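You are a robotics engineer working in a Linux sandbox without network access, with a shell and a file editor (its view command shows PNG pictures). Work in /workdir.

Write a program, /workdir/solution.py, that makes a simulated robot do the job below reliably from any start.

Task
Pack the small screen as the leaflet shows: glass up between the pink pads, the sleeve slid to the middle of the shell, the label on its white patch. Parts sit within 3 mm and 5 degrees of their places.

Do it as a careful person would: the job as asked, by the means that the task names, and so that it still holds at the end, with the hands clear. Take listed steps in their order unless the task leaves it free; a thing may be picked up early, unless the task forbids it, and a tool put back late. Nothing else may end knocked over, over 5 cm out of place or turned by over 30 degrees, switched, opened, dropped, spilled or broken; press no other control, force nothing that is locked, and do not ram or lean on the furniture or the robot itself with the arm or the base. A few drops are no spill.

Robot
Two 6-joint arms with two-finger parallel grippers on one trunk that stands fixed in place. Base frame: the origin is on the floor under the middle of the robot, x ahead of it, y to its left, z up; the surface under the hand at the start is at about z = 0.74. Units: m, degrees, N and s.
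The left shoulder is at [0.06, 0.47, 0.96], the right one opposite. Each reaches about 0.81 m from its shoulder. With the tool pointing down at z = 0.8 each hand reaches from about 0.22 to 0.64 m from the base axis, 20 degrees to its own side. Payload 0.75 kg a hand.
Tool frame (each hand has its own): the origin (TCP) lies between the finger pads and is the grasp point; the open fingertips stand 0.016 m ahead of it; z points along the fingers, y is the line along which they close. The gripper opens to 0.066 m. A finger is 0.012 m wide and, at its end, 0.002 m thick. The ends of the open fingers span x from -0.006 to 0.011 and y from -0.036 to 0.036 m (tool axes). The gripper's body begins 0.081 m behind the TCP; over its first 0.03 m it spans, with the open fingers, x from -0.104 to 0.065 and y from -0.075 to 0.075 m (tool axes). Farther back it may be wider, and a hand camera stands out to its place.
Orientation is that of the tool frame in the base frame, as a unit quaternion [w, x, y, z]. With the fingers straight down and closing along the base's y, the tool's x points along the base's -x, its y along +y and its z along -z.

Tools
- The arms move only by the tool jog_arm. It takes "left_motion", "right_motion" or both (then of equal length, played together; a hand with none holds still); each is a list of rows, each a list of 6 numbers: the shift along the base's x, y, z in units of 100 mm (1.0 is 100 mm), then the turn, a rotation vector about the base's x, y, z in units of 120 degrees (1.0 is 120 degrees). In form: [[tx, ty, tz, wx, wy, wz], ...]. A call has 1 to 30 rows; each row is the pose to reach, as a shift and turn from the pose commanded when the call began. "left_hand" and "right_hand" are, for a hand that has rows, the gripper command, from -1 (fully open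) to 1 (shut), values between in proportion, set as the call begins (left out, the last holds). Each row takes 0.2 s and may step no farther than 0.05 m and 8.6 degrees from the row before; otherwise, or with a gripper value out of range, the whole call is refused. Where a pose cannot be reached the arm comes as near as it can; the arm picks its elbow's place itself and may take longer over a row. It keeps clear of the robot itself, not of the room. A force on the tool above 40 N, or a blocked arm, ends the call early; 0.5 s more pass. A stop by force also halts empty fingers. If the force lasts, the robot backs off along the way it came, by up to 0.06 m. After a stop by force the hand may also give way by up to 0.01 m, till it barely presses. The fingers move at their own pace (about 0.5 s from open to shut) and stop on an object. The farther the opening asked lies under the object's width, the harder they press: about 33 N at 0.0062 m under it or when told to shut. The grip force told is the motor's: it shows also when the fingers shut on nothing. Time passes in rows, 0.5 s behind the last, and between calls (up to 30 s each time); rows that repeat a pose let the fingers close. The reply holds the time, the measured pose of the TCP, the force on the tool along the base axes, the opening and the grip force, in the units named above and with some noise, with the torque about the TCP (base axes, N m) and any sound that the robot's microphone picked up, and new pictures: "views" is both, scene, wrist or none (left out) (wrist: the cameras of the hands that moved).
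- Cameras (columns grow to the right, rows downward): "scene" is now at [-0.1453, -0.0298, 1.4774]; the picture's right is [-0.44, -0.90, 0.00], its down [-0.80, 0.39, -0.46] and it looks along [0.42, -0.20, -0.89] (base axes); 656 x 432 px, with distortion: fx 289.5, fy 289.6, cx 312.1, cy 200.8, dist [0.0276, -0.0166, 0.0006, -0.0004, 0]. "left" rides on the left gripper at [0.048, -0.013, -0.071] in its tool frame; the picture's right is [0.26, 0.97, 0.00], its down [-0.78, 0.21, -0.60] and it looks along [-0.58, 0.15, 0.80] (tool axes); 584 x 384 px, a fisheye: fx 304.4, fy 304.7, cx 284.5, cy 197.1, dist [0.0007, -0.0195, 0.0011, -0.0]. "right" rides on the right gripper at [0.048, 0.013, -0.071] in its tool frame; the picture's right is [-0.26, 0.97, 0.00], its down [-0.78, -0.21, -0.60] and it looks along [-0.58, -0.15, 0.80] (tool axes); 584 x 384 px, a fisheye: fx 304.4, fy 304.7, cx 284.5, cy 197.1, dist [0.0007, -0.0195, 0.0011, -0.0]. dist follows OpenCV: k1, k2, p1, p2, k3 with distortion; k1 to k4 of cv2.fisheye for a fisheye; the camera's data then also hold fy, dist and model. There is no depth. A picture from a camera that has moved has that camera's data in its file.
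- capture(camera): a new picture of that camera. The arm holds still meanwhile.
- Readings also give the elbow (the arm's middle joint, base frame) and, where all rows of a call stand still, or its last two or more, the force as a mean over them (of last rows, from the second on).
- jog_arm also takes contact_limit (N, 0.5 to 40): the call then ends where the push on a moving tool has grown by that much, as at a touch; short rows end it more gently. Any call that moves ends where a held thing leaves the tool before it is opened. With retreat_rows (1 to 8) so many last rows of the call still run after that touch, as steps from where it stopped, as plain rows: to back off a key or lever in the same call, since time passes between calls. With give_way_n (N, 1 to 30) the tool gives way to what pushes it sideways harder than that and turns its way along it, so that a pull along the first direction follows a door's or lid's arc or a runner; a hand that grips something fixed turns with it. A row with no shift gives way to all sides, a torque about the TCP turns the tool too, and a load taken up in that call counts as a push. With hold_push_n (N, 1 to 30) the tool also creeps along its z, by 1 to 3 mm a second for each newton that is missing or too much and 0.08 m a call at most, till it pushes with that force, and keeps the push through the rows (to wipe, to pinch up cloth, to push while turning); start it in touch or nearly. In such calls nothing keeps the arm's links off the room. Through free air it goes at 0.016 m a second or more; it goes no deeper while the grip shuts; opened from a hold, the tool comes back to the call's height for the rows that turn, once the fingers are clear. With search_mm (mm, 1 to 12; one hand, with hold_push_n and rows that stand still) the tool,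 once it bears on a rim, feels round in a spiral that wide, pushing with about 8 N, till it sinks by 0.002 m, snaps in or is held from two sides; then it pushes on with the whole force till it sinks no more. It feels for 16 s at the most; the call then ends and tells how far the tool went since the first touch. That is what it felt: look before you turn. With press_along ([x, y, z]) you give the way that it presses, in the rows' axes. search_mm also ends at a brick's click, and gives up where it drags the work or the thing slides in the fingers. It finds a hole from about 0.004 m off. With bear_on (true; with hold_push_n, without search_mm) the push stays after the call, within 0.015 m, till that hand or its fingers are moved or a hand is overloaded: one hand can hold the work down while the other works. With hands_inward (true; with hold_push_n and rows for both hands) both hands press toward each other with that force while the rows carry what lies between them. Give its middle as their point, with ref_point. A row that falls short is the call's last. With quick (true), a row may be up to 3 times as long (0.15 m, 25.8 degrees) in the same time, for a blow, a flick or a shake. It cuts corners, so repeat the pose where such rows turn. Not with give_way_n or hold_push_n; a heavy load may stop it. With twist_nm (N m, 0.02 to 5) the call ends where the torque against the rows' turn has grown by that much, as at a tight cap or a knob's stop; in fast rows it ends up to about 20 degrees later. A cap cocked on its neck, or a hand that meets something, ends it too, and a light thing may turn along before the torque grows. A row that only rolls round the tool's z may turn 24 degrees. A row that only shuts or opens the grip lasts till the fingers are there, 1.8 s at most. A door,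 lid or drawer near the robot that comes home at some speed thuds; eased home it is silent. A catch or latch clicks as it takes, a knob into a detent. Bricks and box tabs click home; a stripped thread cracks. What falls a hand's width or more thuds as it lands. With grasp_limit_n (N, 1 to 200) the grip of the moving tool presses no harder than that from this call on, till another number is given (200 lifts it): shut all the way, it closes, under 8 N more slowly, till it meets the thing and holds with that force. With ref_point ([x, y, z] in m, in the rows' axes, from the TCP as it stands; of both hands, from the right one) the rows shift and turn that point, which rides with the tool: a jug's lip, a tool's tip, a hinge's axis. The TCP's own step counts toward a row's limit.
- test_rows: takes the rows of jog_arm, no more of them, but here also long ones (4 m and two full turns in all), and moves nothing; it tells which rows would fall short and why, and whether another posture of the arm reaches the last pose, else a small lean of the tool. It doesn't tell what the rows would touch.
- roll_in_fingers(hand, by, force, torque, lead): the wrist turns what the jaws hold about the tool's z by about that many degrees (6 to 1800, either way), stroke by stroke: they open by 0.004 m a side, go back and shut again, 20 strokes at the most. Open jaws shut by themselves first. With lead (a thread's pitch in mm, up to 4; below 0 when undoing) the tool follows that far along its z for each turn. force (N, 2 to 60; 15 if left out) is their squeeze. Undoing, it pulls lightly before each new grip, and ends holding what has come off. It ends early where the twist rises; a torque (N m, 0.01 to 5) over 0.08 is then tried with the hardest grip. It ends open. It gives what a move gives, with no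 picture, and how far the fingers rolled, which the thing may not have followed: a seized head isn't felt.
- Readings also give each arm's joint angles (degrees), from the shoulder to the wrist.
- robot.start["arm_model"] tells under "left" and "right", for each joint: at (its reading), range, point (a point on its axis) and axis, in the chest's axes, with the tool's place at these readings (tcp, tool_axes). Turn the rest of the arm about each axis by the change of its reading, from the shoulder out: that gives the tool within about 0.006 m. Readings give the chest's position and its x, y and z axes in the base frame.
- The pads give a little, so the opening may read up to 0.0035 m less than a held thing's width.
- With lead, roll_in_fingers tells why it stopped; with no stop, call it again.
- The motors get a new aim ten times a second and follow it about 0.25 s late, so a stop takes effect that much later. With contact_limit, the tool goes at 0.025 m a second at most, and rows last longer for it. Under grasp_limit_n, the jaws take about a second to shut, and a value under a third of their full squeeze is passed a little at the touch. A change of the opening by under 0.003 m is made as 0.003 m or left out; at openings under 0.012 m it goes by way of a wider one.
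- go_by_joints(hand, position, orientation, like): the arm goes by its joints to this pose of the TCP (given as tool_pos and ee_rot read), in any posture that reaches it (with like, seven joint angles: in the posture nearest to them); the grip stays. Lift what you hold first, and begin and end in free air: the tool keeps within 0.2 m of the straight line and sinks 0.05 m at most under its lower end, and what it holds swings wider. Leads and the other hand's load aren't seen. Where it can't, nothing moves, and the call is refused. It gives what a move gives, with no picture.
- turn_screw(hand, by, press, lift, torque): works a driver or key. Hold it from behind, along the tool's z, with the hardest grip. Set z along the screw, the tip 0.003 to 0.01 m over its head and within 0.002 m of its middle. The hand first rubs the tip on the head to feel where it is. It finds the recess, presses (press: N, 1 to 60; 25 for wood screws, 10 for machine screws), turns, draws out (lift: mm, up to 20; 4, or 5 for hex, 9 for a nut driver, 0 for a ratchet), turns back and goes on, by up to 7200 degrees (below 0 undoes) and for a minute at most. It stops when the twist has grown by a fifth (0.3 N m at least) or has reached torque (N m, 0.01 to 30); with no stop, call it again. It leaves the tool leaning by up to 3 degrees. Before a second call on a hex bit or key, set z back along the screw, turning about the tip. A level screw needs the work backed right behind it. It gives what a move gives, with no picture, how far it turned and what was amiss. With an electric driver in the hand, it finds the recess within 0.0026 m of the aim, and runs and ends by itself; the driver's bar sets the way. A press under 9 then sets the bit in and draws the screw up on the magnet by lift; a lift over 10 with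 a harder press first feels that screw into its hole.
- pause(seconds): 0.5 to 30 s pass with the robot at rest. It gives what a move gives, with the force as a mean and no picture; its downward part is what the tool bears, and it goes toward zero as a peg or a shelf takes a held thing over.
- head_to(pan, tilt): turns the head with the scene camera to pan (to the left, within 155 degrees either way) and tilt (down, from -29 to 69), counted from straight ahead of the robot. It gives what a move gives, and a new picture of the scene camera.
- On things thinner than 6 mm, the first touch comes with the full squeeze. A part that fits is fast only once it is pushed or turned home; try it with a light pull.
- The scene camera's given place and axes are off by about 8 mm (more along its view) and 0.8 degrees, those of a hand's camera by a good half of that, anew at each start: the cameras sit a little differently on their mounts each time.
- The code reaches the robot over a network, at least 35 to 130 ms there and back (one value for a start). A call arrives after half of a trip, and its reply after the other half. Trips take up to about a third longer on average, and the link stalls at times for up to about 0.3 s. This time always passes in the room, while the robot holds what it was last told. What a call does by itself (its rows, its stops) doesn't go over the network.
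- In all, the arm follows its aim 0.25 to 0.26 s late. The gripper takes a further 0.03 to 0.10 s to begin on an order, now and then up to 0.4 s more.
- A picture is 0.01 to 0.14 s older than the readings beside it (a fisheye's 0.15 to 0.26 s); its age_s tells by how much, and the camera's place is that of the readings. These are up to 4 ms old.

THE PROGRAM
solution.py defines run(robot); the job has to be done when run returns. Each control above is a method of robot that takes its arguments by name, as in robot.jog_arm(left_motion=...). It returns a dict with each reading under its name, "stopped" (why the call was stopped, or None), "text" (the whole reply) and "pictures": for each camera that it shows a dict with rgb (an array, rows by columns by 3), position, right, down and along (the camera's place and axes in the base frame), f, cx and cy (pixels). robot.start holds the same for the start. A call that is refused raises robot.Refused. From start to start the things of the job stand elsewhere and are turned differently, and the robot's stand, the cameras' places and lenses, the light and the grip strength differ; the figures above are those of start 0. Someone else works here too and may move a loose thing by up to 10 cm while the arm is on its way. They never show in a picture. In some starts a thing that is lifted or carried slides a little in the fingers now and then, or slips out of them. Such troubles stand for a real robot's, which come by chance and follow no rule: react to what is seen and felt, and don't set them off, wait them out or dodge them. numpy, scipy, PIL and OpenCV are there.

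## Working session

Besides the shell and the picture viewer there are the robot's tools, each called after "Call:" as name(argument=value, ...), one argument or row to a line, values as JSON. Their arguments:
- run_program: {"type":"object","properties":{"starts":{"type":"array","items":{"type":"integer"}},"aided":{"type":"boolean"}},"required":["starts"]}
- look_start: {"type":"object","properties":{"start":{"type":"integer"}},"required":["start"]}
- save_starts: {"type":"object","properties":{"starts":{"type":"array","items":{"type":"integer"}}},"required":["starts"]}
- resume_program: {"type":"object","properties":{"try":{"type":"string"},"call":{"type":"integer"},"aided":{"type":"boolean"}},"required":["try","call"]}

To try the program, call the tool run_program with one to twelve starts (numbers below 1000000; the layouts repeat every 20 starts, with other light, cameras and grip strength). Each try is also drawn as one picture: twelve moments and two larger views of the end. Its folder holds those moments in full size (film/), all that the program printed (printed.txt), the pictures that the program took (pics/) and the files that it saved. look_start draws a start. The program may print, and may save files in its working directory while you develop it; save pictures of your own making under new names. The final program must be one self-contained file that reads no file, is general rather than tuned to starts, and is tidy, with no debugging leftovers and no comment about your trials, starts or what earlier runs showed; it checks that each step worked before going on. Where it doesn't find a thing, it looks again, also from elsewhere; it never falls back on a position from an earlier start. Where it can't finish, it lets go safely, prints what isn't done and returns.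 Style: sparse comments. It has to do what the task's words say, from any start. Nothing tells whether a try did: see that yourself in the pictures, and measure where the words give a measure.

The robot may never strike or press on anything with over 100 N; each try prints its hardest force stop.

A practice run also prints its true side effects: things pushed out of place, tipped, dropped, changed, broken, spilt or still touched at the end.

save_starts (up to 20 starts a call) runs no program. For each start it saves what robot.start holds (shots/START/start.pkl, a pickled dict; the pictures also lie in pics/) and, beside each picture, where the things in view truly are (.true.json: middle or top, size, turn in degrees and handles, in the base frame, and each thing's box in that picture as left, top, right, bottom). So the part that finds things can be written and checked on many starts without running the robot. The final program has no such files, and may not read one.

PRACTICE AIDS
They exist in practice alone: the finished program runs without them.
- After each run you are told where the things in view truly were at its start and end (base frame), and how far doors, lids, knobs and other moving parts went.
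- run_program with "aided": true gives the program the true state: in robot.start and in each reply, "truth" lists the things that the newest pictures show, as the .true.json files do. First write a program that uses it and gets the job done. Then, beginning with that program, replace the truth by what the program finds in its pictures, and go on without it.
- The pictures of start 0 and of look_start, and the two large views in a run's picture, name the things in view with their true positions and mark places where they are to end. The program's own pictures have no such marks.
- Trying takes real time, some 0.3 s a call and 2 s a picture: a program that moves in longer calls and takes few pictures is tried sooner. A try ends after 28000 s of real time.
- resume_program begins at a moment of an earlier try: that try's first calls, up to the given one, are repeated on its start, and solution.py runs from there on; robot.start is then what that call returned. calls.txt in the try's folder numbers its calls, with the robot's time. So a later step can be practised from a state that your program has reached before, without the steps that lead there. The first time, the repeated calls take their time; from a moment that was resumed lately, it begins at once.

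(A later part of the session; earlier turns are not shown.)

```bash
cd /workdir; cat src/p6_job.py; cat dev/hook.py
```

```text
# ---------------------------------------------------------------- the job

POCKET_HALF, DIP = 49.8 * MM, 5
LANE = SHELL_HALF + SLEEVE_HALF + 0.012
PUSH_WIDTH, PINCH_WIDTH, DAB_WIDTH = 0.026, 0.034, 0.013
LEANS = ((20, 0), (20, 180), (30, 180), (10, 0), (30, 0), (10, 180), (0, 0), (40, 0), (40, 180))
TAB, PEELED, LAID = shift(-38 * MM, 0, BLOCK_H + 0.6 * MM), shift(0.025, 0, 0.05), 11
RIM = ([np.linspace((x, -20, 14), (x, 20, 14), 12) * MM for x in (-51, 51)]
       + [np.linspace((20 * end, y, 14), (48 * end, y, 14), 12) * MM for end in (-1, 1) for y in (-26.2, 26.2)])


def leaning_back(behind, height, lean, flip):
    """The fingertips so many mm behind a thing's middle, the hand leaning away from it."""
    return side_grasp(-behind, height, -lean, 180) if flip else side_grasp(behind, height, lean)


def pinch(swing, flip):
    """The fingertips on the label's tab. They come at it from aside by swing."""
    aside = np.sin(swing * DEG)
    return shift(-5.5 * MM * abs(aside), -4 * MM * aside) @ turn("y", 90) @ turn("x", swing) @ turn("z", flip)


def laying(slope, rise):
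    """The label's pinched end over the patch, when the free end is in place and the label rises from there."""
    return shift(LABEL_HALF) @ turn("y", rise) @ shift(-LABEL_FREE) @ turn("y", slope - rise)


def dab(along, lean, flip):
    """The fingertips' lower corners on the patch, so many mm toward the label's free end."""
    return HALF_TURN @ leaning_back(along - 5 * (lean > 0), 0, lean, flip)


class Job(Handler):
    def __init__(self, robot):
        super().__init__(robot)
        self.rest, self.block, first, second, screen, self.shell, self.sleeve, self.label = self.things.values()
        self.parts, self.level = [first, screen, second], FLOOR
        self.spot = self.lettering = self.bed = None

    def get_ready(self):
        for arm in self.arms:
            self.calibrate(arm)
        self.survey(self.rest, self.block, *self.parts, self.shell, self.sleeve)
        for arm in self.arms:
            self.find(self.shell, arm)
        for thing in (self.sleeve, self.block, self.rest):
            self.find(thing)
        first, _, second = self.parts
        if first.pose is not None and second.pose is not None and first.pose[1, 3] > second.pose[1, 3]:
            first.name, second.name = second.name, first.name
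            self.parts.reverse()

    # ------------------------------------------------------------ where to work

    def is_free(self, T, half, *but):
        """Whether a strip of table as wide as the open fingers is free."""
        points = carry(T, np.mgrid[-half:half:9j, -0.04:0.04:5j, 0.003:0.003:1j].reshape(3, -1).T)
        return points[:, 0].min() > TABLE_AREA[0] and all(body.distance(there, points).min() > 0.012
                                                          for body, there in self.scenery(*but))

    @staticmethod
    def facing(T, way=(0.3, -1, 0)):
        """The pose, or its half turn, that points that way: from the left arm toward the right, unless told."""
        return T if T[:3, 0] @ way > 0 else T @ HALF_TURN

    def bearing(self, x, y):
        return np.arctan2(y - self.left.base[1, 3], x - self.left.base[0, 3]) / DEG

    def can_load_at(self, spot, lean):
        return (abs(yaw_of(spot) - self.bearing(*spot[:2, 3])) < 25
                and self.suits(self.left, spot @ side_grasp(3, FLOOR + 2 * MM, lean), OPEN, (self.shell,), 5))

    def can_finish_at(self, spot, pinches, margin=5, side=1):
        """Whether the sleeve can be slid on and labelled. It lies to the shell's right for side 1, to its left for -1."""
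        pusher, lane = (self.left, spot @ shift(LANE)) if side > 0 else (self.right, spot @ HALF_TURN @ shift(LANE))
        return (self.is_free(lane, SHELL_HALF, self.shell, self.sleeve) and self.plan_slide(lane, pusher, LANE, margin)
                and self.plan_move(self.sleeve, lane, (self.shell,), margin=margin - 2)
                and self.plan_peeling(self.patch(lane), pinches, margin))

    def bring_shell(self, suitable):
        """Leaves the shell where it is or moves it to the handiest suitable spot. Tells whether there is one."""
        shell, here = self.shell, self.facing(self.shell.pose)
        if self.is_free(here, SHELL_HALF + 0.01, shell) and suitable(here):
            self.spot = here
            return True
        spots = itertools.product(np.arange(0.24, 0.47, 0.02), np.arange(-0.27, 0.16, 0.02), range(-30, 41, 10))
        for x, y, swing in sorted(spots, key=lambda s: np.hypot(s[0] - 0.28, s[1] - 0.01) + 0.004 * abs(s[2])):
            spot = flat(x, y, self.bearing(x, y) + swing)
            if self.is_free(spot, SHELL_HALF + 0.01, shell) and suitable(spot) and self.plan_move(shell, spot):
                self.spot = spot
                self.move(shell, spot)
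                return True
        return False

    def arrange_for_loading(self):
        """The shell has to be in line with the left arm, at best where the rest of the job can be done, too."""
        if self.spot is not None and is_near(self.spot, self.facing(self.shell.pose), 0.012, 6):
            return
        pinches = self.pinches(4)
        for finish, lean in itertools.product((True, False), (DIP, DIP + 10, DIP + 20)):
            if self.bring_shell(lambda T: self.can_load_at(T, lean) and (not finish or self.can_finish_at(T, pinches))):
                return
        raise Trouble("there is no room to load the shell")

    def arrange_for_finishing(self):
        """Tells on which side of the shell the sleeve is to lie."""
        pinches = self.pinches(3) or self.pinches(0)
        for side in (1, -1):
            if self.can_finish_at(self.facing(self.shell.pose), pinches, 2, side):
                return side
        for margin, side in itertools.product((5, 2), (1, -1)):
            if self.bring_shell(lambda T: self.can_finish_at(T, pinches, margin, side)):
                return side
        raise Trouble("there is no room to slide the sleeve and label it")

    # ------------------------------------------------------------ pads and screen

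    def is_seated(self, arm, part):
        """Whether the pocket shows the part's colour, and the whole rim lies bare around it."""
        shell, unseen = self.shell, list(RIM)
        for height, swing in ((0.05, 0), (0.07, 60), (0.07, -60), (0.1, 0)):
            yaw = yaw_of(arm.pose @ DOWN)
            if not self.view_from(arm, shell.pose[:3, 3], height, yaw + swing, shell):
                continue
            view, T = self.last_view, self.expect(arm, shell)[0]
            self.aim(view, arm, shell, part)
            inside = carry(T, np.mgrid[-44:45:4, -20:21:4, 4:5].reshape(3, -1).T * MM + [0, 0, self.level])
            share = sum(view.share(colour, inside)[0] for colour in (("pink",) if part.kind is PAD else ("dark",)))
            rims = [view.share("grey", carry(T, strip)) for strip in unseen]
            note('seat', part.name, 'share %.2f' % share, ' '.join('%.2f/%d' % r for r in rims))
            if share < 0.5 or any(count > 5 and bare < 0.3 for bare, count in rims):
                return False
            unseen = [strip for strip, (bare, count) in zip(unseen, rims) if count <= 5 or bare < 0.75]
            if not unseen:
                return True
        return False

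    def dipped(self, arm):
        """The pocket's frame, tilted to bring down the end that is nearer to an arm."""
        return self.facing(self.shell.pose, (self.shell.pose - arm.base)[:3, 3]) @ shift(z=self.level) @ turn("y", -DIP)

    def insert(self, arm, part, there):
        """The end that leads on the shoulder's arc goes in first and draws the shell into line."""
        shell, outward = self.shell, self.dipped(arm)[:3, 0]
        facing = inv(shell.pose) @ self.facing(shell.pose, outward)
        end = inv(there) @ self.facing(there, outward) @ shift(-49 * MM)

        def over(height, inside):
            low_end = shell.pose @ facing @ shift(inside - POCKET_HALF, 0, SHELL_H + height)
            return low_end @ turn("y", -DIP) @ inv(end) @ inv(arm.grip)

        self.travel(arm, over(0.01, 0) @ shift(y=0.032 * np.sign(arm.mount[1, 3])), 0.025)
        self.confirm(arm, shell, part)
        arm.go(over(0.007, 0), 0.008)
        for attempt in range(3):
            self.refine(arm, shell)
            point = (arm.grip @ end)[:3, 3]
            way = arm.levers(point)[:, 1]
            gate = shift(*way * 2 * MM / way[2]) @ over(0, 1.8 * MM)
            if attempt == 0:
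                arm.go(gate, 0.005)
            note('gate', sv(inv(shell.pose @ facing) @ arm.pose @ arm.grip @ end))
            arm.settle(gate, (0.8, 0.25, 1) if attempt else (2, 1, 1.5), point, np.c_[shell.pose[:3, :2], unit(way)])
        note('gate', sv(inv(shell.pose @ facing) @ arm.pose @ arm.grip @ end))
        arm.sink_to(TABLE_Z + self.level + max(MM, arm.pose[2, 3] - carry(arm.pose, point)[2] - 0.5 * MM))
        note('down', sv(inv(shell.pose @ facing) @ arm.pose @ arm.grip))
        self.loosen(shell, 3)
        shell.look = "loaded"
        self.release(arm, 0.06)
        arm.open_to(OPEN)

    def load(self, part):
        """Lays a pad or the screen into the shell."""
        shell = self.shell
        near = part.pose is not None and norm((part.pose - shell.pose)[:2, 3]) < 0.08
        self.find(shell, self.left if self.spot is not None else None)
        if not (near and self.is_seated(self.left, part)):
            if not near:
                self.arrange_for_loading()
            self.find(part)
            plans = (self.plan_move(part, self.dipped(arm), (shell,), [arm]) for arm in self.arms)
            plan = next(filter(None, plans), None)
            if plan is None:
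                raise Trouble(f"no hand can bring the {part.name} to the shell")
            arm, grasp, there = plan
            self.take(arm, part, grasp)
            self.insert(arm, part, there)
            if not self.is_seated(arm, part):
                raise Trouble(f"the {part.name} does not lie in the shell")
        self.level += SCREEN_H if part.kind is SCREEN else PAD_H
        part.pose, shell.body = None, shell_body(self.level)

    # ------------------------------------------------------------ sleeve

    def plan_slide(self, lane, pusher, distance, margin=0):
        """How one hand holds the sleeve down while the other pushes the shell along the lane's x into it."""
        holder, both = self.other(pusher), (self.shell, self.sleeve)
        holds = [HALF_TURN @ leaning_back(34, SLEEVE_H, *lean) for lean in LEANS]
        holds = [hold for hold in holds if self.suits(holder, lane @ hold, PUSH_WIDTH, both, margin)]
        for push in (leaning_back(SHELL_HALF / MM + 5.5, 3.5 * MM, *lean) for lean in LEANS):
            if all(self.suits(pusher, lane @ shift(-d) @ push, PUSH_WIDTH, both, margin) for d in (0, distance + 0.01)):
                for hold in holds:
                    if self.room(pusher, lane @ push, PUSH_WIDTH, bodies=[(hand_body(26), lane @ hold)]) > 2 * MM:
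                        return hold, push
        return None

    def hover(self, arm, thing, way, pose, width=PUSH_WIDTH):
        """Measures a thing that points a given way from above a pose on it; then the fingers close in."""
        arm.open_to(OPEN)
        self.travel(arm, shift(z=0.05) @ self.facing(thing.pose, way) @ pose)
        self.confirm(arm, thing)
        arm.open_to(width)
        return self.facing(thing.pose, way) @ pose

    def push_home(self, pusher, way):
        shell, sleeve, holder = self.shell, self.sleeve, self.other(pusher)
        lane = self.facing(sleeve.pose, way)
        plan = self.plan_slide(lane, pusher, norm((shell.pose - lane)[:2, 3]))
        if plan is None:
            raise Trouble("the hands have no room to slide the sleeve")
        hold, push = plan
        note('lane', sv(inv(lane) @ self.facing(shell.pose, way)), sv(hold), sv(push))
        self.park(pusher)
        goal = self.hover(holder, sleeve, way, hold)
        holder.go(shift(z=0.004) @ goal, 0.006)
        holder.press(goal[2, 3], 0.0035)
        note('press', sv(inv(goal) @ holder.pose), holder.reply[holder.side + '_ft_force'])
        self.loosen(sleeve, 1.5)
        T, entered = self.overlap()
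        if entered:
            start = self.hover(pusher, sleeve, way, shift(-abs(T[0, 3]) - 0.006) @ push)
        else:
            start = self.hover(pusher, shell, way, shift(-0.006) @ push)
        self.descend(pusher, start, 1.5)
        holder.read(pusher.reply)
        lane, held_at = self.facing(sleeve.pose, way), holder.pose
        note('lane', sv(inv(lane) @ self.facing(shell.pose, way)))

        def home():
            holder.read(pusher.reply)
            return lane @ shift((holder.pose - held_at)[:3, 3] @ lane[:3, 0])

        def to_go():
            return -(inv(home()) @ pusher.pose @ inv(push))[0, 3]

        for d in (100, 85, 65, 45, 25, 12):
            if to_go() > (d + 4) * MM:
                pusher.go(home() @ shift(-d * MM) @ push, 0.004)
                note('push', d, sv(inv(lane) @ pusher.pose @ inv(push)), 'holder', sv(inv(lane) @ home()), pusher.reply[pusher.side + '_ft_force'], pusher.reply[holder.side + '_ft_force'])
        for _ in range(12):
            if to_go() < 0.8 * MM:
                break
            pusher.nudge(pusher.angles_for(home() @ shift(-max(to_go() - 4 * MM, 0)) @ push) - pusher.q)
            note('nudge', sv(inv(lane) @ pusher.pose @ inv(push)), 'holder', sv(inv(lane) @ home()))
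        sleeve.pose, shell.pose = home() @ inv(lane) @ sleeve.pose, home() @ shift(-to_go(), 0, 0.6 * MM)
        pusher.go(shift(*-0.012 * lane[:3, 0]) @ shift(z=0.002) @ pusher.pose, 0.005)
        for arm, thing in ((pusher, shell), (holder, sleeve)):
            self.loosen(thing, 2)
            arm.go(shift(z=0.03) @ arm.pose, 0.008)
            arm.open_to(OPEN)

    def overlap(self):
        """The shell's pose in the sleeve's frame, and whether it has entered."""
        lane = self.facing(self.sleeve.pose)
        T = inv(lane) @ self.facing(self.shell.pose, lane[:3, 0])
        return T, abs(T[0, 3]) < SHELL_HALF + SLEEVE_HALF - 3 * MM and abs(T[1, 3]) < 5 * MM

    def gauge(self):
        """Measures sleeve and shell anew."""
        shell, sleeve, (before, entered) = self.shell, self.sleeve, self.overlap()
        self.find(sleeve)
        if not entered:
            self.find(shell, self.left)
            return self.overlap()
        self.put(shell, self.facing(sleeve.pose) @ before, spread_of(4, 1, 0.5, 0.1, 1))
        for yaw, arm in itertools.product((0, 60, -60), (self.right, self.left)):
            if self.view_from(arm, sleeve.pose[:3, 3], 0.09, yaw, sleeve, shell):
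                return self.overlap()
        raise Trouble("the shell does not show in the sleeve")

    def line_up(self, side):
        """Sets the sleeve down with its mouth before the shell's end."""
        lead = 0
        for attempt in range(4):
            T = self.overlap()[0]
< truncated lines 288-345 >
...t, T, DAB_WIDTH, bodies=[(hand_body(13), laid)]) > 4 * MM):
                        return slope, lean
        return None

    def peel(self):
        arm, block = self.right, self.block
        self.find(block, arm)
        way = self.plan_peeling(self.patch(), self.pinches(3), 3) or self.plan_peeling(self.patch(), self.pinches(0), 0)
        if way is None:
            raise Trouble("the label is out of reach")
        slope, hold = way[0], pinch(*way[1:])
        on_tab = turn("y", slope) @ hold
        note('pinch', way)
        arm.open_to(PINCH_WIDTH)
        self.travel(arm, block.pose @ TAB @ on_tab @ shift(z=-0.04))
        for back in (0.015, 0):
            self.confirm(arm, block)
            arm.go(block.pose @ TAB @ on_tab @ shift(z=-back), 0.006)
        tab = block.pose @ TAB
        arm.settle(tab @ on_tab, (1.2, 1.2, 1.2), angles=(2, 2, 2))
        arm.open_to(0, 20)
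        arm.held, arm.grip = self.label, inv(hold)
        arm.go(tab @ PEELED @ on_tab, 0.004)

    def see_label(self, slope):
        """Shows the label to the left camera, against the table, and measures how it stands in the fingers."""
        left, right, patch = self.left, self.right, self.patch()
        for x, y in ((0, 0.065), (0, -0.065), (0.12, 0), (0.06, 0.08), (0.06, -0.08)):
            there = patch @ shift(x, y, 0.012) @ laying(slope, slope)
            if right.ease(there @ inv(right.grip)) < 0 or self.room(right, there @ inv(right.grip), bodies=self.scenery()) < 5 * MM:
                continue
            self.park(left)
            self.travel(right, there @ inv(right.grip), 0.025)
            T = self.viewpoint(left, carry(there, [LABEL_FREE / 2, 0, 0]), 0.06, yaw_of(patch) + 180)
            if T is None:
                continue
            self.travel(left, T)
            self.look(left)
            view = self.last_view
            right.read(self.robot.pause(seconds=0.5))
            self.aim(view, left, self.label)
            guess = slide_search(view, LABEL, inv(view.pose) @ right.pose @ right.grip, 8 * MM, 6)
            for loose in (1, 10):
                fit = Fit(view, LABEL, guess, spread_of(4, 4, 0.05 * loose, 0.3 * loose, 5), (9, 7, 5, 3, 2, 2))
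                note('label q %.2f n %d' % (fit.quality, fit.count), sv(inv(right.grip) @ inv(right.pose) @ view.pose @ fit.T))
                if fit.good:
                    right.grip, self.lettering = inv(right.pose) @ view.pose @ fit.T, view.flatten(fit.T, (6, 35), (-12, 12))
                    return True
        return False

    def tab_shows(self):
        self.find(self.block, self.right)
        tab = np.mgrid[-12:-2:6j, -10:10:9j, 0:0:1j].reshape(3, -1).T * MM
        return self.last_view.share("bright", carry(self.expect(self.right, self.block)[0] @ TAB, tab))[0] > 0.4

    def laying_plan(self):
        plan = self.plan_laying(self.patch(), inv(self.right.grip), -2)
        if plan is None:
            raise Trouble("the label cannot be brought to its patch")
        return plan

    def sight(self, arm):
        """The patch in a hand's frame, from the hand's last picture alone."""
        self.aim(self.last_view, arm, self.sleeve)
        guess = self.expect(arm, self.sleeve)[0]
        fit = Fit(self.last_view, self.sleeve.body, guess, spread_of(2, 2, 2, 0.3, 0.5))
        note('sight', arm.side, 'q %.2f n %d' % (fit.quality, fit.count), sv(inv(guess) @ fit.T))
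        return inv(arm.pose) @ self.patch(arm.pose @ arm.camera @ (fit.T if fit.quality > 0.8 else guess))

    def read_label(self, arm, guess):
        """The label's pose in a hand's frame, by its lettering in the last picture and in the guess's plane."""
        if self.lettering is None:
            return None
        tries = [guess @ shift(0.02) @ turn("z", yaw) for yaw in range(-12, 13)]
        scores = np.array([cv2.matchTemplate(self.last_view.flatten(inv(arm.camera) @ T, (-24, 25), (-22, 22)),
                                             self.lettering, cv2.TM_CCOEFF_NORMED) for T in tries])
        best, x, y = np.unravel_index(scores.argmax(), scores.shape)
        note('read %.2f' % scores.max(), sv(inv(guess) @ tries[best] @ shift((x / 2 - 30) * MM, (y / 2 - 10) * MM)))
        return tries[best] @ shift((x / 2 - 30) * MM, (y / 2 - 10) * MM) if scores.max() > 0.55 else None

    def bring_label(self):
        """Peels the label and sets its free end on the patch."""
        left, right, sleeve = self.left, self.right, self.sleeve
        self.find(sleeve, left)
        if not right.held:
            self.peel()
        slope, lean = self.laying_plan()
        note('lay', slope, lean)

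        def over(patch, height):
            return shift(z=height * MM) @ patch @ laying(slope, slope) @ inv(right.grip)

        self.park(left)
        self.travel(right, over(self.patch(), 14), 0.025)
        self.look(right)
        if not self.see_label(slope) and self.tab_shows():
            right.held = None
            raise Trouble("the label is still on its block")
        self.travel(left, shift(z=0.045) @ self.patch() @ dab(40, *lean))
        self.travel(right, over(self.patch(), 10), 0.025)
        # The right camera sees the label edge on and the left one face on, each together with the patch.
        self.look(right)
        from_right = self.sight(right)
        self.confirm(left, sleeve)
        across = self.sight(left) @ inv(from_right)
        seen = self.read_label(left, across @ right.grip)
        if seen is None:
            raise Trouble("the label does not show over its patch")
        right.grip, self.bed = inv(across) @ seen, right.pose @ from_right
        right.go(over(self.bed, 5.5), 0.005)
        for height in (5, 2.5, 0, -2):
            right.settle(over(self.bed, height), (0.7, 0.7, 1), carry(right.grip, [LABEL_FREE, 0, 0]),
                         self.bed[:3, :3], (1.5, 1.5, 1.5))
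            note('end', sv(inv(self.bed) @ right.pose @ right.grip @ shift(LABEL_FREE))); self.last_view = left.picture(); right.picture(); self.read_label(left, self.sight(left) @ inv(self.bed) @ right.pose @ right.grip)

    def press_label(self, arm, along, lean):
        goal = self.patch() @ dab(along, *lean)
        arm.go(shift(z=0.005) @ goal, 0.008)
        arm.press(goal[2, 3], 0.003)
        note('dab', sv(inv(self.patch()) @ arm.pose @ inv(dab(0, *lean))), arm.reply[arm.side + '_ft_force'])

    def leave_label(self):
        """Lowers the label about its stuck end. The left hand holds it there while the right one comes unstuck."""
        left, right, bed = self.left, self.right, self.bed
        slope, lean = self.laying_plan()
        height = (right.pose @ right.grip - bed)[2, 3]
        rises = np.linspace(np.arcsin(np.clip(height / LABEL_FREE, 0, 1)) / DEG, LAID, 9)
        right.follow([right.angles_for(bed @ laying(slope, rise) @ inv(right.grip)) for rise in [*rises[1:], LAID]])
        right.settle(bed @ laying(slope, LAID) @ inv(right.grip), (1.2, 0.6, 1.5), axes=bed[:3, :3], angles=(2, 2, 2))
        note('laid', sv(inv(bed @ laying(slope, LAID)) @ right.pose @ right.grip))
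        left.open_to(DAB_WIDTH)
        self.press_label(left, 17, lean); left.picture()
        right.open_to(DAB_WIDTH)
        right.go(shift(*-0.03 * bed[:3, 0]) @ shift(z=0.003) @ right.pose, 0.003); left.picture()
        right.held = None
        self.loosen(self.sleeve, 2)

    def smooth(self):
        """Presses the label on, from its free end to its tab."""
        self.find(self.sleeve, self.left)
        stations, both = (21, 11, 1, -10, -21), (self.shell, self.sleeve)
        for arm, lean in itertools.product(self.arms, ((0, 0), (0, 180), *LEANS)):
            if all(self.suits(arm, self.patch() @ dab(x, *lean), DAB_WIDTH, both, 1) for x in stations):
                break
        else:
            raise Trouble("no hand can press the label on")
        self.park(self.other(arm))
        self.hover(arm, self.sleeve, self.patch()[:3, 0], shift(z=SLEEVE_H) @ dab(stations[0], *lean), DAB_WIDTH)
        for along in stations:
            self.press_label(arm, along, lean)
            arm.go(shift(z=0.006) @ arm.pose, 0.008)
        self.loosen(self.sleeve, 3)

    def inspect(self):
        """Measures the label on its patch."""
        for arm, yaw in ((self.left, 180), (self.right, 0)):
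            if self.view_from(arm, self.patch()[:3, 3], 0.04, yaw_of(self.patch()) + yaw, self.sleeve):
                patch, middle = self.sight(arm), shift(LABEL_FREE - LABEL_HALF)
                seen = self.read_label(arm, patch @ inv(middle))
                if seen is not None: print('label', sv(inv(patch) @ seen @ middle))
                if seen is not None and is_near(patch, seen @ middle, 3 * MM, 5):
                    return
        raise Trouble("the label does not lie on the middle of its patch")

    # ------------------------------------------------------------ from beginning to end

    def attempt(self, step):
        """Does a step, and begins it anew when it goes wrong."""
        for tries_left in range(9, -1, -1):
            try:
                self.clear_hands()
                return step()
            except (Trouble, self.robot.Refused) as trouble:
                note('TROUBLE', trouble); print('TROUBLE', trouble)
                if not tries_left:
                    raise

    def withdraw(self):
        """Lets go of everything and takes the hands out of the way."""
        with contextlib.suppress(Trouble, self.robot.Refused):
            self.clear_hands()
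        for arm in self.arms:
            with contextlib.suppress(Trouble, self.robot.Refused):
                arm.open_to(OPEN)
                arm.held = None
                arm.go(shift(z=0.02) @ arm.pose, 0.008)
                self.park(arm)


def run(robot):
    job = Job(robot)
    steps = {"finding the things": job.get_ready,
             "laying the first pad in": lambda: job.load(job.parts[0]),
             "laying the screen in": lambda: job.load(job.parts[1]),
             "laying the second pad in": lambda: job.load(job.parts[2]),
             "sliding the sleeve on": job.slide,
             "bringing the label to its patch": job.bring_label,
             "laying the label down": job.leave_label,
             "pressing the label on": job.smooth,
             "checking the sleeve": lambda: job.slide((2.2, 2.2, 2.5)),
             "checking the label": job.inspect}
    for name, step in list(steps.items()):
        try:
            job.attempt(step)
        except (Trouble, robot.Refused) as trouble:
            print(f"Stopped: {trouble}. Not done: {', '.join(steps)}.")
            break
        del steps[name]
    job.withdraw()


import pickle, time, traceback, os
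LOG = []; FITS = []; REPLAY = globals().get('REPLAY')
class Rec:
    def __init__(s, r):
        s.r = r; s.start = r.start; s.Refused = r.Refused; s.n = globals().get("CALL0", 0); LOG.append(('start', {}, r.start))
    def __getattr__(s, n):
        def f(**k):
            o = getattr(s.r, n)(**k); s.n += 1; LOG.append((n, k, o)); return o
        return f
def note(*a):
    with open('notes.txt', 'a') as f: print('[%d]' % REC.n, *a, file=f)
def sv(T): return '(%.1f %.1f %.1f | %.1f %.1f %.1f)' % (*T[:3, 3] * 1000, *Rotation.from_matrix(T[:3, :3]).as_euler('xyz', degrees=True))
_fit = Fit.__init__
def _fit2(s, view, body, guess, *a, **k):
    _fit(s, view, body, guess, *a, **k)
    if hasattr(s, 'pixels'): FITS.append((REC.n, s.pixels, s.hits, s.good))
    World.lastfit = s
Fit.__init__ = _fit2
_absorb = World.absorb
def _absorb2(s, arm, thing, fit, *a, **k):
    before = thing.pose; cam = arm.pose @ arm.camera; m = cam @ fit.T @ from_twist(fit.rest)
    ok = _absorb(s, arm, thing, fit, *a, **k)
    LOG.append(('fit', dict(side=arm.side, name=thing.name, T=fit.T, n=REC.n, ok=ok, q=arm.q, cam=arm.camera, width=arm.width, pose=thing.pose), None))
    note('   ', arm.side[0], thing.name.ljust(10), 'q %.2f n %3d d %3.0f chi %5.1f' % (fit.quality, fit.count, norm(fit.T[:3, 3]) * 1000, s.surprise), 'inn', sv(inv(before) @ m), sv(thing.pose) if ok else 'REJECTED')
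    return ok
World.absorb = _absorb2
_tl = World.track_load
def _tl2(s, view, holder):
    g = holder.grip; ok = _tl(s, view, holder); f = World.lastfit
    note('    load', holder.held.name, 'q %.2f n %d' % (f.quality, f.count), 'inn', sv(inv(g) @ holder.grip), 'grip', sv(inv(holder.grip)) if ok else 'FAILED')
    return ok
World.track_load = _tl2
_settle = Arm.settle
def _settle2(s, goal, *a, **k):
    n = REC.n; ok = _settle(s, goal, *a, **k)
    note('    settle', s.side[0], REC.n - n, 'off', sv(inv(goal) @ s.pose))
    return ok
Arm.settle = _settle2
_sink = Arm.sink_to
def _sink2(s, h):
    n = REC.n; p = s.pose; _sink(s, h)
    note('    sink', s.side[0], REC.n - n, 'off %.1f' % ((s.pose[2, 3] - h) * 1000), 'moved', sv(inv(p) @ s.pose))
Arm.sink_to = _sink2
_open = Arm.open_to
def _open2(s, width, *a, **k):
    p = s.pose; _open(s, width, *a, **k)
    note('    open', s.side[0], '%.1f -> %.1f f %.1f' % (width * 1000, s.width * 1000, s.squeeze), 'moved', (s.pose - p)[:3, 3] * 1000)
Arm.open_to = _open2
_look = World.look
def _look2(s, arm, *wanted):
    ok = _look(s, arm, *wanted)
    cam = arm.pose @ arm.camera
    LOG.append(('dev', dict(kind='look', n=REC.n, side=arm.side, width=arm.width, cam=cam, tip=arm.pose, wanted=[t.name for t in wanted], poses={t.name: t.pose for t in s.lying()}), None))
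    note('look', arm.side, [t.name for t in wanted], 'ok' if ok else 'MISSING q %.2f n %d' % (World.lastfit.quality, World.lastfit.count), sv(arm.pose), 'dq', arm.errors[:6], 'z %.1f' % (arm.errors[6] * 1000))
    return ok
World.look = _look2
_run = run
def run(robot):
    global REC
    np.set_printoptions(precision=2, suppress=True, linewidth=170)
    REC = Rec(robot)
    try: _run(REC)
    except Exception: note(traceback.format_exc()); print(traceback.format_exc()[-700:])
    finally: pickle.dump(LOG, open('log.pkl', 'wb')); pickle.dump(FITS, open('fits.pkl', 'wb'))
_refine = World.refine
def _refine2(s, arm, thing):
    ok = _refine(s, arm, thing)
    if not ok: note('    refine failed q %.2f n %d' % (World.lastfit.quality, World.lastfit.count))
    return ok
World.refine = _refine2
def snapshot(w):
    arms={a.side:{k:(v.name if k=='held' and v else v) for k,v in vars(a).items() if k not in('robot','reply')} for a in w.arms}
    things=[{k:v for k,v in vars(t).items() if k not in('kind','body')} for t in w.things.values()]
    rest={k:v for k,v in vars(w).items() if isinstance(v,(np.ndarray,float,int,bool,np.floating)) or v is None}
    return pickle.dumps(dict(arms=arms,things=things,rest=rest,fixed=[T for b,T in w.fixed],parts=[list(w.things.values()).index(p) for p in w.parts]))
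SNAPS={}
_look3=World.look
def _look4(s,arm,*wanted):
    ok=_look3(s,arm,*wanted); SNAPS[REC.n]=snapshot(s); return ok
World.look=_look4
_run3=run
def run(robot):
    try: _run3(robot)
    finally: pickle.dump(SNAPS,open('snaps.pkl','wb'))
```

```bash
cd /workdir; sed -n 278,350p src/p6_job.py
```

```text
        for yaw, arm in itertools.product((0, 60, -60), (self.right, self.left)):
            if self.view_from(arm, sleeve.pose[:3, 3], 0.09, yaw, sleeve, shell):
                return self.overlap()
        raise Trouble("the shell does not show in the sleeve")

    def line_up(self, side):
        """Sets the sleeve down with its mouth before the shell's end."""
        lead = 0
        for attempt in range(4):
            T = self.overlap()[0]
            gap, aside = carry(inv(T), [-side * SLEEVE_HALF, 0, 0])[:2] * (side, 1) - (SHELL_HALF, 0)
            note('line', sv(T), gap * 1000, aside * 1000)
            if abs(aside) < 1.8 * MM and abs(yaw_of(T)) < 3 and 0 < gap < 0.02:
                return
            lead -= np.clip(0.7 * aside, -2 * MM, 2 * MM) * (attempt > 0)
            self.move(self.sleeve, self.facing(self.shell.pose) @ shift(side * LANE, lead))
            self.find(self.shell, self.left)
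        raise Trouble("the sleeve does not come into line")

    def slide(self, limits=(1.5, 1.5, 2, 2.4)):
        """Pushes the shell into the sleeve until both ends stand out alike."""
        T, entered = self.gauge()
        if not entered:
            self.line_up(self.arrange_for_finishing())
        for limit in limits:
            T, entered = self.overlap()
            note('offset', sv(T))
            if abs(T[0, 3]) < limit * MM:
                return
            self.push_home(self.left if T[0, 3] < 0 else self.right, -np.sign(T[0, 3]) * self.facing(self.sleeve.pose)[:3, 0])
            if not self.gauge()[1]:
                break
        raise Trouble("the sleeve is not at the shell's middle")

    # ------------------------------------------------------------ label

    def patch(self, sleeve=None):
        """The patch's frame. Its x points to the left hand, as the label's free end will."""
        return self.facing(self.sleeve.pose if sleeve is None else sleeve) @ HALF_TURN @ shift(z=SLEEVE_H)

    def pinches(self, margin):
        """The slopes, swings and flips with which the right hand can peel the label, the gentlest first."""
        arm, tab, others = self.right, self.block.pose @ TAB, self.scenery(self.block, self.shell, self.sleeve)

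        def works(slope, swing, flip):
            T = turn("y", slope) @ pinch(swing, flip)
            return all(arm.ease(there) > margin and self.room(arm, there, PINCH_WIDTH, bodies=others) > 0
                       for there in (tab @ T, tab @ T @ shift(z=-0.04), tab @ PEELED @ T))

        ways = itertools.product(range(30, 76, 5), (0, 20, -20, 35, -35, 50, -50), (90, -90))
        return sorted((way for way in ways if works(*way)), key=lambda way: abs(way[0] - 37) + 0.5 * abs(way[1]))

    def plan_peeling(self, patch, pinches, margin):
        """The first of the pinches with which the label can also be laid."""
        can_lay = functools.lru_cache(None)(lambda *hold: self.plan_laying(patch, pinch(*hold), margin))
        return next((way for way in pinches if can_lay(*way[1:])), None)

    def plan_laying(self, patch, hold, margin=1):
        """The label's slope, and the lean of the left hand that holds it down."""
        but, pack = (self.shell, self.sleeve, self.label), [(SLEEVE, patch @ shift(z=-SLEEVE_H - 2 * MM))]
        for slope in range(40, 66, 5):
            touch, laid = (patch @ laying(slope, rise) @ hold for rise in (slope, LAID))
            if self.room(self.right, laid, DAB_WIDTH, but, pack) > 0 and all(
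                    self.suits(self.right, T, DAB_WIDTH, but, margin) for T in (touch, laid, shift(*-0.03 * patch[:3, 0]) @ laid)):
                for lean in LEANS:
                    T = patch @ dab(17, *lean)
                    if (self.suits(self.left, T, DAB_WIDTH, but, margin)
                            and self.room(self.left, T, DAB_WIDTH, bodies=[(hand_body(13), laid)]) > 4 * MM):
                        return slope, lean
        return None

    def peel(self):
        arm, block = self.right, self.block
```

```bash
cd /workdir; cat src/p2_vision.py; cat dev/y2.py dev/y4.py dev/res.py dev/sub.py dev/n.sh build.sh
```

```text
# ---------------------------------------------------------------- pictures

# A view's fourth channel tells how green a pixel is, and is blind to the step from pink to grey.
LIGHT, MAGENTA, RED, BLUE, GREEN = np.array([[1 / 3, 1 / 3, 1 / 3, 0], [0.5, -1, 0.5, 0], [1, -1, 0, 0], [-1, 0, 1, 0],
                                             [0, 0, 0, 1]])
# For the colours inside and outside an edge: the channel that falls across it, and the least fall.
EDGES = {(GREY, GROUND): (-GREEN, 3.5), (PINK, GROUND): (RED, 12), (DARK, GROUND): (-LIGHT, 10),
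         (BLACK, GROUND): (-LIGHT, 5), (NAVY, GROUND): (-LIGHT, 5), (NAVY, BLACK): (BLUE, 3.5),
         (WHITE, DARK): (LIGHT, 25), (LINER, DARK): (LIGHT, 25), (WHITE, GROUND): (LIGHT, 15), (WHITE, LINER): (BLUE, 9)}


def ramp(x, low, high):
    return np.clip((x - low) / (high - low), 0, 1)


class View:
    """A picture, its lens, and its camera's pose in the base frame."""

    def __init__(self, picture):
        rgb = cv2.GaussianBlur(np.asarray(picture["rgb"], np.float32), (0, 0), 0.7)
        green = np.maximum(-(rgb @ MAGENTA[:3]), 0) * 150 / (rgb.mean(-1) + 40)
        self.image = np.dstack([rgb, green]).astype(np.float32)
        self.focal = np.array([picture["f"], picture.get("fy", picture["f"])])
        self.centre = np.array([picture["cx"], picture["cy"]])
        self.fisheye = picture.get("model") == "fisheye"
        self.angles = np.linspace(0, 1.5 if self.fisheye else 1.02, 1500)
        r = self.angles if self.fisheye else np.tan(self.angles)
        terms = list(picture.get("dist", []))[:4 if self.fisheye else 2]
        self.radii = r * (1 + sum(k * r ** (2 * i + 2) for i, k in enumerate(terms)))
        u, _, vt = np.linalg.svd(np.c_[picture["right"], picture["down"], picture["along"]])
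        self.pose = shift(*picture["position"])
        self.pose[:3, :3] = u @ vt
        self.blockers = []
        self._colours = None

    def pixels(self, points):
        off_axis = np.arctan2(norm(points[..., :2], axis=-1), points[..., 2])
        radius = np.interp(off_axis, self.angles, self.radii, right=FAR)
        return unit(points[..., :2]) * radius[..., None] * self.focal + self.centre

    def rays(self, pixels):
        plane = (pixels - self.centre) / self.focal
        off_axis = np.interp(norm(plane, axis=-1), self.radii, self.angles)[..., None]
        return np.concatenate([unit(plane) * np.sin(off_axis), np.cos(off_axis)], -1)

    def within(self, pixels, margin=4):
        height, width = self.image.shape[:2]
        inside = (pixels > margin).all(-1) & (pixels < [width - 1 - margin, height - 1 - margin]).all(-1)
        return inside & (norm(pixels - self.centre, axis=-1) < 285) if self.fisheye else inside

    def sample(self, pixels, image=None):
        u, v = np.moveaxis(pixels.astype(np.float32), -1, 0)
        return cv2.remap(self.image if image is None else image, u, v, cv2.INTER_LINEAR,
                         borderMode=cv2.BORDER_REPLICATE)

    def sees(self, points):
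        """Which points (camera frame) lie in the picture with no known body before them."""
        seen = self.within(self.pixels(points))
        for body, T in self.blockers:
            seen[seen] = body.cast(T, unit(points[seen]))[0] > norm(points[seen], axis=-1) - MM
        return seen

    def colour(self, name):
        """How well each pixel fits a colour, judged against the green of the table."""
        if self._colours is None:
            logs = np.log(self.image + 8)
            green, lit = -(logs @ MAGENTA), self.image[..., 1] > 45
            level = np.percentile(cv2.blur(green, (7, 7))[lit], 96) if lit.any() else 0.2
            table = lit & (cv2.blur(green, (7, 7)) > 0.65 * level)
            base = np.median(logs[table], 0) if table.any() else np.log([100, 125, 110, 30])
            logs = logs - base
            light, red = logs @ LIGHT, logs @ RED
            grey = logs @ MAGENTA / max(-(base @ MAGENTA), 0.1)
            yellow = -(logs @ BLUE)
            pink = ramp(red, 0.25, 0.42) * ramp(grey, 1.2, 1.7) * ramp(yellow, 0.9, 0.7) * ramp(light, -0.6, -0.4)
            table = ramp(grey, 0.6, 0.35) * ramp(light, -0.9, -0.6) * ramp(yellow, 0.3, 0.2)
            bright = ramp(light, 0.1, 0.3) * (1 - pink)
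            self._colours = {
                "pink": pink, "table": table, "bright": bright,
                "dark": ramp(light, 0.1, -0.1) * (1 - table) * (1 - pink),
                "black": ramp(light, -0.65, -1.0),
                "navy": ramp(-yellow, 0.08, 0.2) * ramp(light, -0.2, -0.5),
                "grey": ramp(grey, 0.4, 0.65) * ramp(light, -0.35, -0.1) * (1 - pink)}
            self._colours = {k: v.astype(np.float32) for k, v in self._colours.items()}
        return self._colours[name]

    def flatten(self, T, xs, ys):
        """The brightness of a plane at T (camera frame), between limits in mm, at two pixels a millimetre."""
        grid = np.stack(np.meshgrid(np.arange(*xs, 0.5), np.arange(*ys, 0.5), [0], indexing="ij"), -1)[:, :, 0] * MM
        light = (self.sample(self.pixels(carry(T, grid))) @ LIGHT).astype(np.float32)
        return cv2.GaussianBlur(light, (0, 0), 1.2) - cv2.GaussianBlur(light, (0, 0), 8)

    def share(self, name, points):
        """The share of the visible points (camera frame) that show a colour, and how many are visible."""
        points = points[self.sees(points)]
        if not len(points):
            return 0.0, 0
        return float(self.sample(self.pixels(points)[None], self.colour(name)).mean()), len(points)


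def find_edges(view, pixels, normals, channels, least, reach):
    """Where the channels fall most along the normals, within reach pixels, and whether they fall enough."""
    steps = np.arange(-reach - 2, reach + 2.01, 0.5)
    across = pixels[:, None] + steps[:, None] * normals[:, None]
    along = (normals[:, ::-1] * [-1, 1])[:, None]
    profile = sum(view.sample(across + k * along) for k in (-1, 0, 1)) / 3
    change = profile[:, :-6] - profile[:, 6:]
    fall = np.einsum("nsc,nc->ns", change, channels)
    peak = (fall[:, 1:-1] >= fall[:, 2:]) & (fall[:, 1:-1] > fall[:, :-2])
    k = (fall[:, 1:-1] * peak * np.exp(-0.5 * (steps[4:-4] / reach) ** 2)).argmax(1)
    rows = np.arange(len(k))
    found = peak[rows, k] & (fall[rows, k + 1] > least)
    # Hue is blurred in these pictures, so the exact place comes from the whole change of colour.
    steep = np.einsum("nsc,nc->ns", profile[:, :-2] - profile[:, 2:], change[rows, k + 1])
    k = k + 1 + steep[rows[:, None], k[:, None] + np.arange(1, 6)].argmax(1)
    before, at, after = steep[rows, k - 1], steep[rows, k], steep[rows, k + 1]
    offset = steps[k + 1] + np.clip(0.25 * (before - after) / np.minimum(before - 2 * at + after, -1e-6), -0.3, 0.3)
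    return pixels + np.where(found, offset, 0)[:, None] * normals, found


def outline(view, body, T):
    """The body's visible colour edges: points, pixels, outward normals, channels and least falls."""
    seen = carry(T, body.points)
    pixels, depth = view.pixels(seen), norm(seen, axis=1)
    normals = unit(view.pixels(carry(T, body.points + 0.1 * MM * body.tangents)) - pixels)[:, ::-1] * [-1, 1]
    keep = view.within(pixels) & (body.cast(T, unit(seen))[0] > depth - MM)
    points, pixels, normals, depth = body.points[keep], pixels[keep], normals[keep], depth[keep]
    far_a, a, b, far_b = (body.cast(T, view.rays(pixels + k * normals))[1] for k in (-1.5, -0.15, 0.15, 1.5))
    pairs = list(zip(np.maximum(a, b), np.minimum(a, b)))
    keep = (far_a == a) & (far_b == b) & np.array([pair in EDGES for pair in pairs], bool)
    for other, there in view.blockers:
        for k in (-3, 3):
            behind = other.cast(there, view.rays(pixels + k * normals))[0]
            keep &= behind > np.where(np.maximum(a, b) == GREY, FAR - 1, depth - MM)
    normals = np.where((a < b)[:, None], -normals, normals)
    rules = [EDGES[pair] for pair, kept in zip(pairs, keep) if kept]
    return (points[keep], pixels[keep], normals[keep],
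            np.array([r[0] for r in rules]).reshape(-1, 4), np.array([r[1] for r in rules]))


def slide_search(view, body, T, reach, swing):
    """The pose near T, slid and turned in its own plane, whose outline has most edges under it."""
    points, _, normals, channels, least = outline(view, body, T)
    if len(points) < 12:
        return T
    pixel = norm(T[:3, 3]) / view.focal[0]
    step = max(2.5 * pixel, reach / 16)
    grid = np.mgrid[-reach:reach + step / 2:step, -reach:reach + step / 2:step, 0:1].reshape(3, -1).T
    side = normals * max(2.5, step / pixel)
    best, best_score = T, -np.inf
    for yaw in np.arange(-swing, swing + 1, 3):
        pixels = view.pixels(carry(T, carry(turn("z", yaw), points) + grid[:, None]))
        fall = ((view.sample(pixels - side) - view.sample(pixels + side)) * channels).sum(-1) / least
        score = (np.clip(fall, -0.5, 2) * view.within(pixels)).sum(1)
        if score.max() > best_score:
            best, best_score = T @ shift(*grid[score.argmax()]) @ turn("z", yaw), score.max()
    return best


class Fit:
    """A body's pose in a camera's frame, fitted to the edges near a guess with the given covariance."""

    def __init__(self, view, body, guess, spread, reaches=(7, 5, 3, 2, 2)):
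        self.T, self.good, self.quality, self.count = guess, False, 0.0, 0
        prior = inv(spread)
        for reach in reaches:
            points, pixels, normals, channels, least = outline(view, body, self.T)
            if len(points) < 12:
                return
            edges, found = find_edges(view, pixels, normals, channels, least, reach)
            for _ in range(3):
                miss, J = slopes(lambda x: ((view.pixels(carry(self.T @ from_twist(x), points)) - edges)
                                            * normals).sum(1), 6)
                weight = found / ((0.25 * reach) ** 2 + miss ** 2)
                self.information = J.T @ (J * weight[:, None])
                pull = J.T @ (weight * miss)
                off = to_twist(inv(guess) @ self.T)
                self.T = self.T @ from_twist(-np.linalg.solve(self.information + prior, pull + prior @ off))
            close = np.maximum(1, 0.45 * MM * view.focal[0] / norm(carry(self.T, points), axis=1))
            self.pixels, self.hits = pixels, found & (np.abs(miss) < close)
            self.quality, self.count = self.hits.mean(), len(points)
        self.good = self.count > 16 and self.quality > (0.65 if self.count > 30 else 0.85)
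        # The step that the edges alone would still ask for, free of the prior's pull.
        self.rest = -np.linalg.solve(self.information + 0.01 * prior, pull)


def spread_of(x, y, z, tilt, yaw):
    return np.diag(np.array([x * MM, y * MM, z * MM, tilt * DEG, tilt * DEG, yaw * DEG]) ** 2)


# A look is a height and zones: colours, weight, outer and inner rectangle (x0, x1, y0, y1 in mm).
def centred(half_x, half_y):
    return -half_x, half_x, -half_y, half_y


LOOKS = {
    "pad": (0.012, [(("pink",), 1, centred(46, 22), None), (("pink",), -0.8, centred(62, 38), centred(53, 29))]),
    "screen": (0.012, [(("black", "navy"), 1, centred(46, 22), None),
                       (("black", "navy"), -0.8, centred(60, 36), centred(53, 29)),
                       (("pink", "table"), -0.6, centred(46, 22), None)]),
    "shell": (0.008, [(("grey",), 1, centred(52, 23), None), (("table",), 0.7, centred(75, 47), centred(65, 37))]),
    "loaded": (0.010, [(("grey", "pink", "black", "navy"), 0.6, centred(52, 23), None),
                       (("grey",), 0.5, centred(56, 28), centred(50, 25)),
                       (("table",), 0.7, centred(75, 47), centred(65, 37))]),
    "sleeve": (SLEEVE_H, [(("bright",), 0.8, centred(26, 15), None), (("dark",), 1, centred(46, 28), centred(33, 21)),
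                          (("table",), 0.4, centred(72, 54), centred(62, 44))]),
    "block": (BLOCK_H, [(("bright",), 1, centred(29, 29), None), (("bright",), 0.3, (-50, -36, -10, 10), None),
                        (("bright",), -0.8, centred(48, 48), centred(37, 37)),
                        (("dark",), 0.15, centred(48, 48), centred(35, 35))]),
    "rest": (0.008, [(("dark", "pink"), 1, centred(60, 140), None),
                     (("table",), 0.6, centred(90, 170), centred(74, 154))]),
    "leaflet": (0.0, [(("grey",), 1, (8, 90, -200, 200), None), (("table",), 1, (-40, -10, -200, 200), None),
                      (("table",), 0.5, (0, 40, -290, 290), (-10, 50, -240, 240))]),
}


def candidates(view, look, area, count=1, yaws=range(0, 180, 6), cell=2.5 * MM):
    """The best places for a look in the picture, seen from above: (score, x, y, yaw)."""
    height, zones = LOOKS[look]
    half = int(max(np.hypot(*np.abs(z[2]).reshape(2, 2).max(1)) for z in zones) * MM / cell) + 1
    xs = np.arange(area[0] - half * cell, area[1] + half * cell, cell)
    ys = np.arange(area[2] - half * cell, area[3] + half * cell, cell)
    ground = np.stack(np.meshgrid(xs, ys, [TABLE_Z + height], indexing="ij"), -1)[:, :, 0]
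    seen = carry(inv(view.pose), ground)
    pixels, known = view.pixels(seen), view.sees(seen) & (norm(seen, axis=-1) < (0.45 if view.fisheye else 2))
    maps = [(2 * view.sample(pixels, np.max([view.colour(c) for c in z[0]], 0)) - 1) * known for z in zones]
    kernel = np.stack(np.mgrid[-half:half + 1, -half:half + 1], -1) * cell / MM
    scores = []
    for yaw in yaws:
        x, y = np.moveaxis(kernel @ turn("z", yaw)[:2, :2], -1, 0)
        total = 0
        for (_, weight, *rectangles), image in zip(zones, maps):
            outer, inner = (np.zeros(x.shape, bool) if r is None else (x > r[0]) & (x < r[1]) & (y > r[2]) & (y < r[3])
                            for r in rectangles)
            mask = (outer & ~inner).astype(np.float32)
            total = total + cv2.matchTemplate(image.astype(np.float32), mask, cv2.TM_CCORR) * weight / mask.sum()
        scores.append(total / sum(abs(z[1]) for z in zones))
    best, best_yaw = np.max(scores, 0), np.argmax(scores, 0)
    xs, ys, found = xs[half:-half], ys[half:-half], []
    for _ in range(count):
        i, j = np.unravel_index(best.argmax(), best.shape)
        found.append((float(best[i, j]), xs[i], ys[j], yaws[best_yaw[i, j]]))
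        best[np.hypot(xs[:, None] - xs[i], ys - ys[j]) < 0.04] = -1
    return found


# Straight outline edges of a finger (mm, y from its gripping face): tip, far side, back.
FINGER_EDGES = (((6.2, 0, 16.03), (0.6, 0, 15.61), 6, 1), ((-2.83, 0.41, 11.38), (-21.85, 5.72, -40.96), 25, 1),
                ((9.12, 3.15, 12.97), (16.37, 19.0, -23.24), 25, -1))


def fit_mount(shots, nominal):
    """The camera's pose in the tool frame, from its views of the fingers: [(view, opening)]."""
    points = np.vstack([np.linspace(a, b, n) for a, b, n, _ in FINGER_EDGES]) * MM
    tangents = np.vstack([[unit(np.subtract(b, a))] * n for a, b, n, _ in FINGER_EDGES]) * 0.1 * MM
    outward = np.concatenate([[side * sign] * n for side in (1, -1) for _, _, n, sign in FINGER_EDGES])

    def edges_of(view, width, mount, offset=0):
        one = points + offset + [0, width / 2, 0]
        return view.pixels(carry(inv(mount), np.vstack([one, one * [1, -1, 1]])))

    def normals_of(view, width, mount):
        ahead = edges_of(view, width, mount, tangents) - edges_of(view, width, mount)
        return unit(ahead)[:, ::-1] * [-1, 1] * outward[:, None]

    def contrast(mount):
        view, width = shots[0]
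        pixels = edges_of(view, width, mount)[None]
        return np.minimum((view.sample(pixels + side) - view.sample(pixels - side)) @ LIGHT, 30).sum()

    side = 4 * normals_of(*shots[0], nominal)
    grid = np.mgrid[-10:11:2, -10:11:2, -18:19:3].reshape(3, -1).T * MM
    mount = max((nominal @ shift(*d) for d in grid), key=contrast)
    prior = inv(spread_of(3, 3, 6.5, 0.3, 0.3))
    for reach in (10, 6, 4, 2, 2):
        marks = []
        for view, width in shots:
            pixels, normals = edges_of(view, width, mount), normals_of(view, width, mount)
            edges, found = find_edges(view, pixels, normals, np.tile(-LIGHT, (len(pixels), 1)), 16, reach)
            marks.append((edges, normals, found & view.within(pixels)))
        found = np.concatenate([m[2] for m in marks])
        for _ in range(3):
            miss, J = slopes(lambda x: np.concatenate([((edges_of(*shot, mount @ from_twist(x)) - m[0]) * m[1]).sum(1)
                                                       for shot, m in zip(shots, marks)]), 6)
            weight = found / ((0.2 * reach) ** 2 + miss ** 2)
            pull = J.T @ (weight * miss) + prior @ to_twist(inv(nominal) @ mount)
            mount = mount @ from_twist(-np.linalg.solve(J.T @ (J * weight[:, None]) + prior, pull))
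    return mount, (found & (np.abs(miss) < 0.7)).mean()
def labelling(w):
    for s in (w.bring_label,w.leave_label,w.smooth,lambda: w.slide((2.2,2.2,2.5)),w.inspect): w.attempt(s)
    w.withdraw()
def run(robot):
    w=restore(robot)
    if 'WAY' in globals(): w.plan_peeling=lambda *a: WAY
    labelling(w)
def run(robot):
    w=restore(robot); arm,block=w.right,w.block
    w.find(block,arm); print(w.pinches(3)[:8])
    slope,swing,flip=WAY; hold=pinch(swing,flip); on_tab=turn("y",slope)@hold
    arm.open_to(PINCH_WIDTH)
    w.travel(arm, block.pose @ TAB @ on_tab @ shift(z=-0.04))
    for back in (0.015, 0):
        w.confirm(arm, block)
        arm.go(block.pose @ TAB @ on_tab @ shift(z=-back), 0.006)
    tab = block.pose @ TAB
    arm.settle(tab @ on_tab, (1.2, 1.2, 1.2), angles=(2, 2, 2)); arm.picture()
    for wd in WDS:
        arm.open_to(wd); arm.picture()
    arm.open_to(0,20); arm.picture()
    arm.held, arm.grip = w.label, inv(hold)
    arm.go(tab @ PEELED @ on_tab, 0.004); arm.picture()
    w.sleeve.pose=flat(0.38,-0.1,-64)@shift(y=-0.0); P=w.sleeve.pose; w.shell.pose=None
    w.see_label(40); arm.picture()
# res.py RUN CALL codefile : builds solution.py that goes on from the world state at that call (a look)
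import sys,pickle,base64,zlib,glob,os,subprocess
d=glob.glob('/workdir/runs/'+sys.argv[1])[0]; call=int(sys.argv[2])
if os.path.exists(d+'/snaps.pkl'):
    S=pickle.load(open(d+'/snaps.pkl','rb')); assert call in S,sorted(S); blob=S[call]
else:
    from replay import *
    G,loc=replay(sys.argv[1],call+1); h=open('/workdir/dev/hook.py').read(); exec(h[h.index('def snapshot'):h.index('SNAPS={}')],G); blob=G['snapshot'](loc['run']['w'])
open('/workdir/dev/xr.py','w').write('''

import base64,zlib,pickle
CALL0=%d
STATE=pickle.loads(zlib.decompress(base64.b64decode(%r)))
def restore(robot):
    def init(s,robot,side): vars(s).update(STATE['arms'][side]); s.robot=robot
    Arm.__init__=init; w=Job(robot); T=list(w.things.values())
    for t,d in zip(T,STATE['things']): vars(t).update(d)
    vars(w).update(STATE['rest']); w.last_view=None; w.parts=[T[i] for i in STATE['parts']]
    w.fixed=list(zip((TRUNK,LEAFLET),STATE['fixed'])); w.shell.body=shell_body(w.level)
    for a in w.arms:
        if a.held: a.held=[t for t in T if t.name==a.held][0]
    return w
'''%(call,base64.b64encode(zlib.compress(blob)))+open('/workdir/dev/'+sys.argv[3]).read())
print(subprocess.run('./build.sh dev/xr.py dev/hook.py',shell=True,cwd='/workdir',capture_output=True,text=True).stdout)
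def sub(p,*pairs):
    p='/workdir/src/'+p; s=open(p).read()
    for a,b in pairs:
        assert a in s,(p,a)
        s=s.replace(a,b)
    open(p,'w').write(s)
def between(p,a,b):
    s=open('/workdir/src/'+p).read(); i=s.index(a); return s[i:s.index(b,i)]
#!/bin/bash
# n.sh run a b : notes between calls a and b, compact
awk -v a=${2:-0} -v b=${3:-99999} '{n=substr($1,2)+0; if ($1 ~ /^\[/) p=(n>=a && n<=b); if (p) print}' /workdir/runs/$1/notes.txt | grep -vE '^\[[0-9]*\] look.* ok | rest  |open . 66' | sed -E 's/ +/ /g; s/ dq .*//' | cut -c1-135
#!/bin/bash
# build.sh [extra dev files...]
cd /workdir; cat src/p*.py "$@" > solution.py; python -m py_compile solution.py && wc -l solution.py
```

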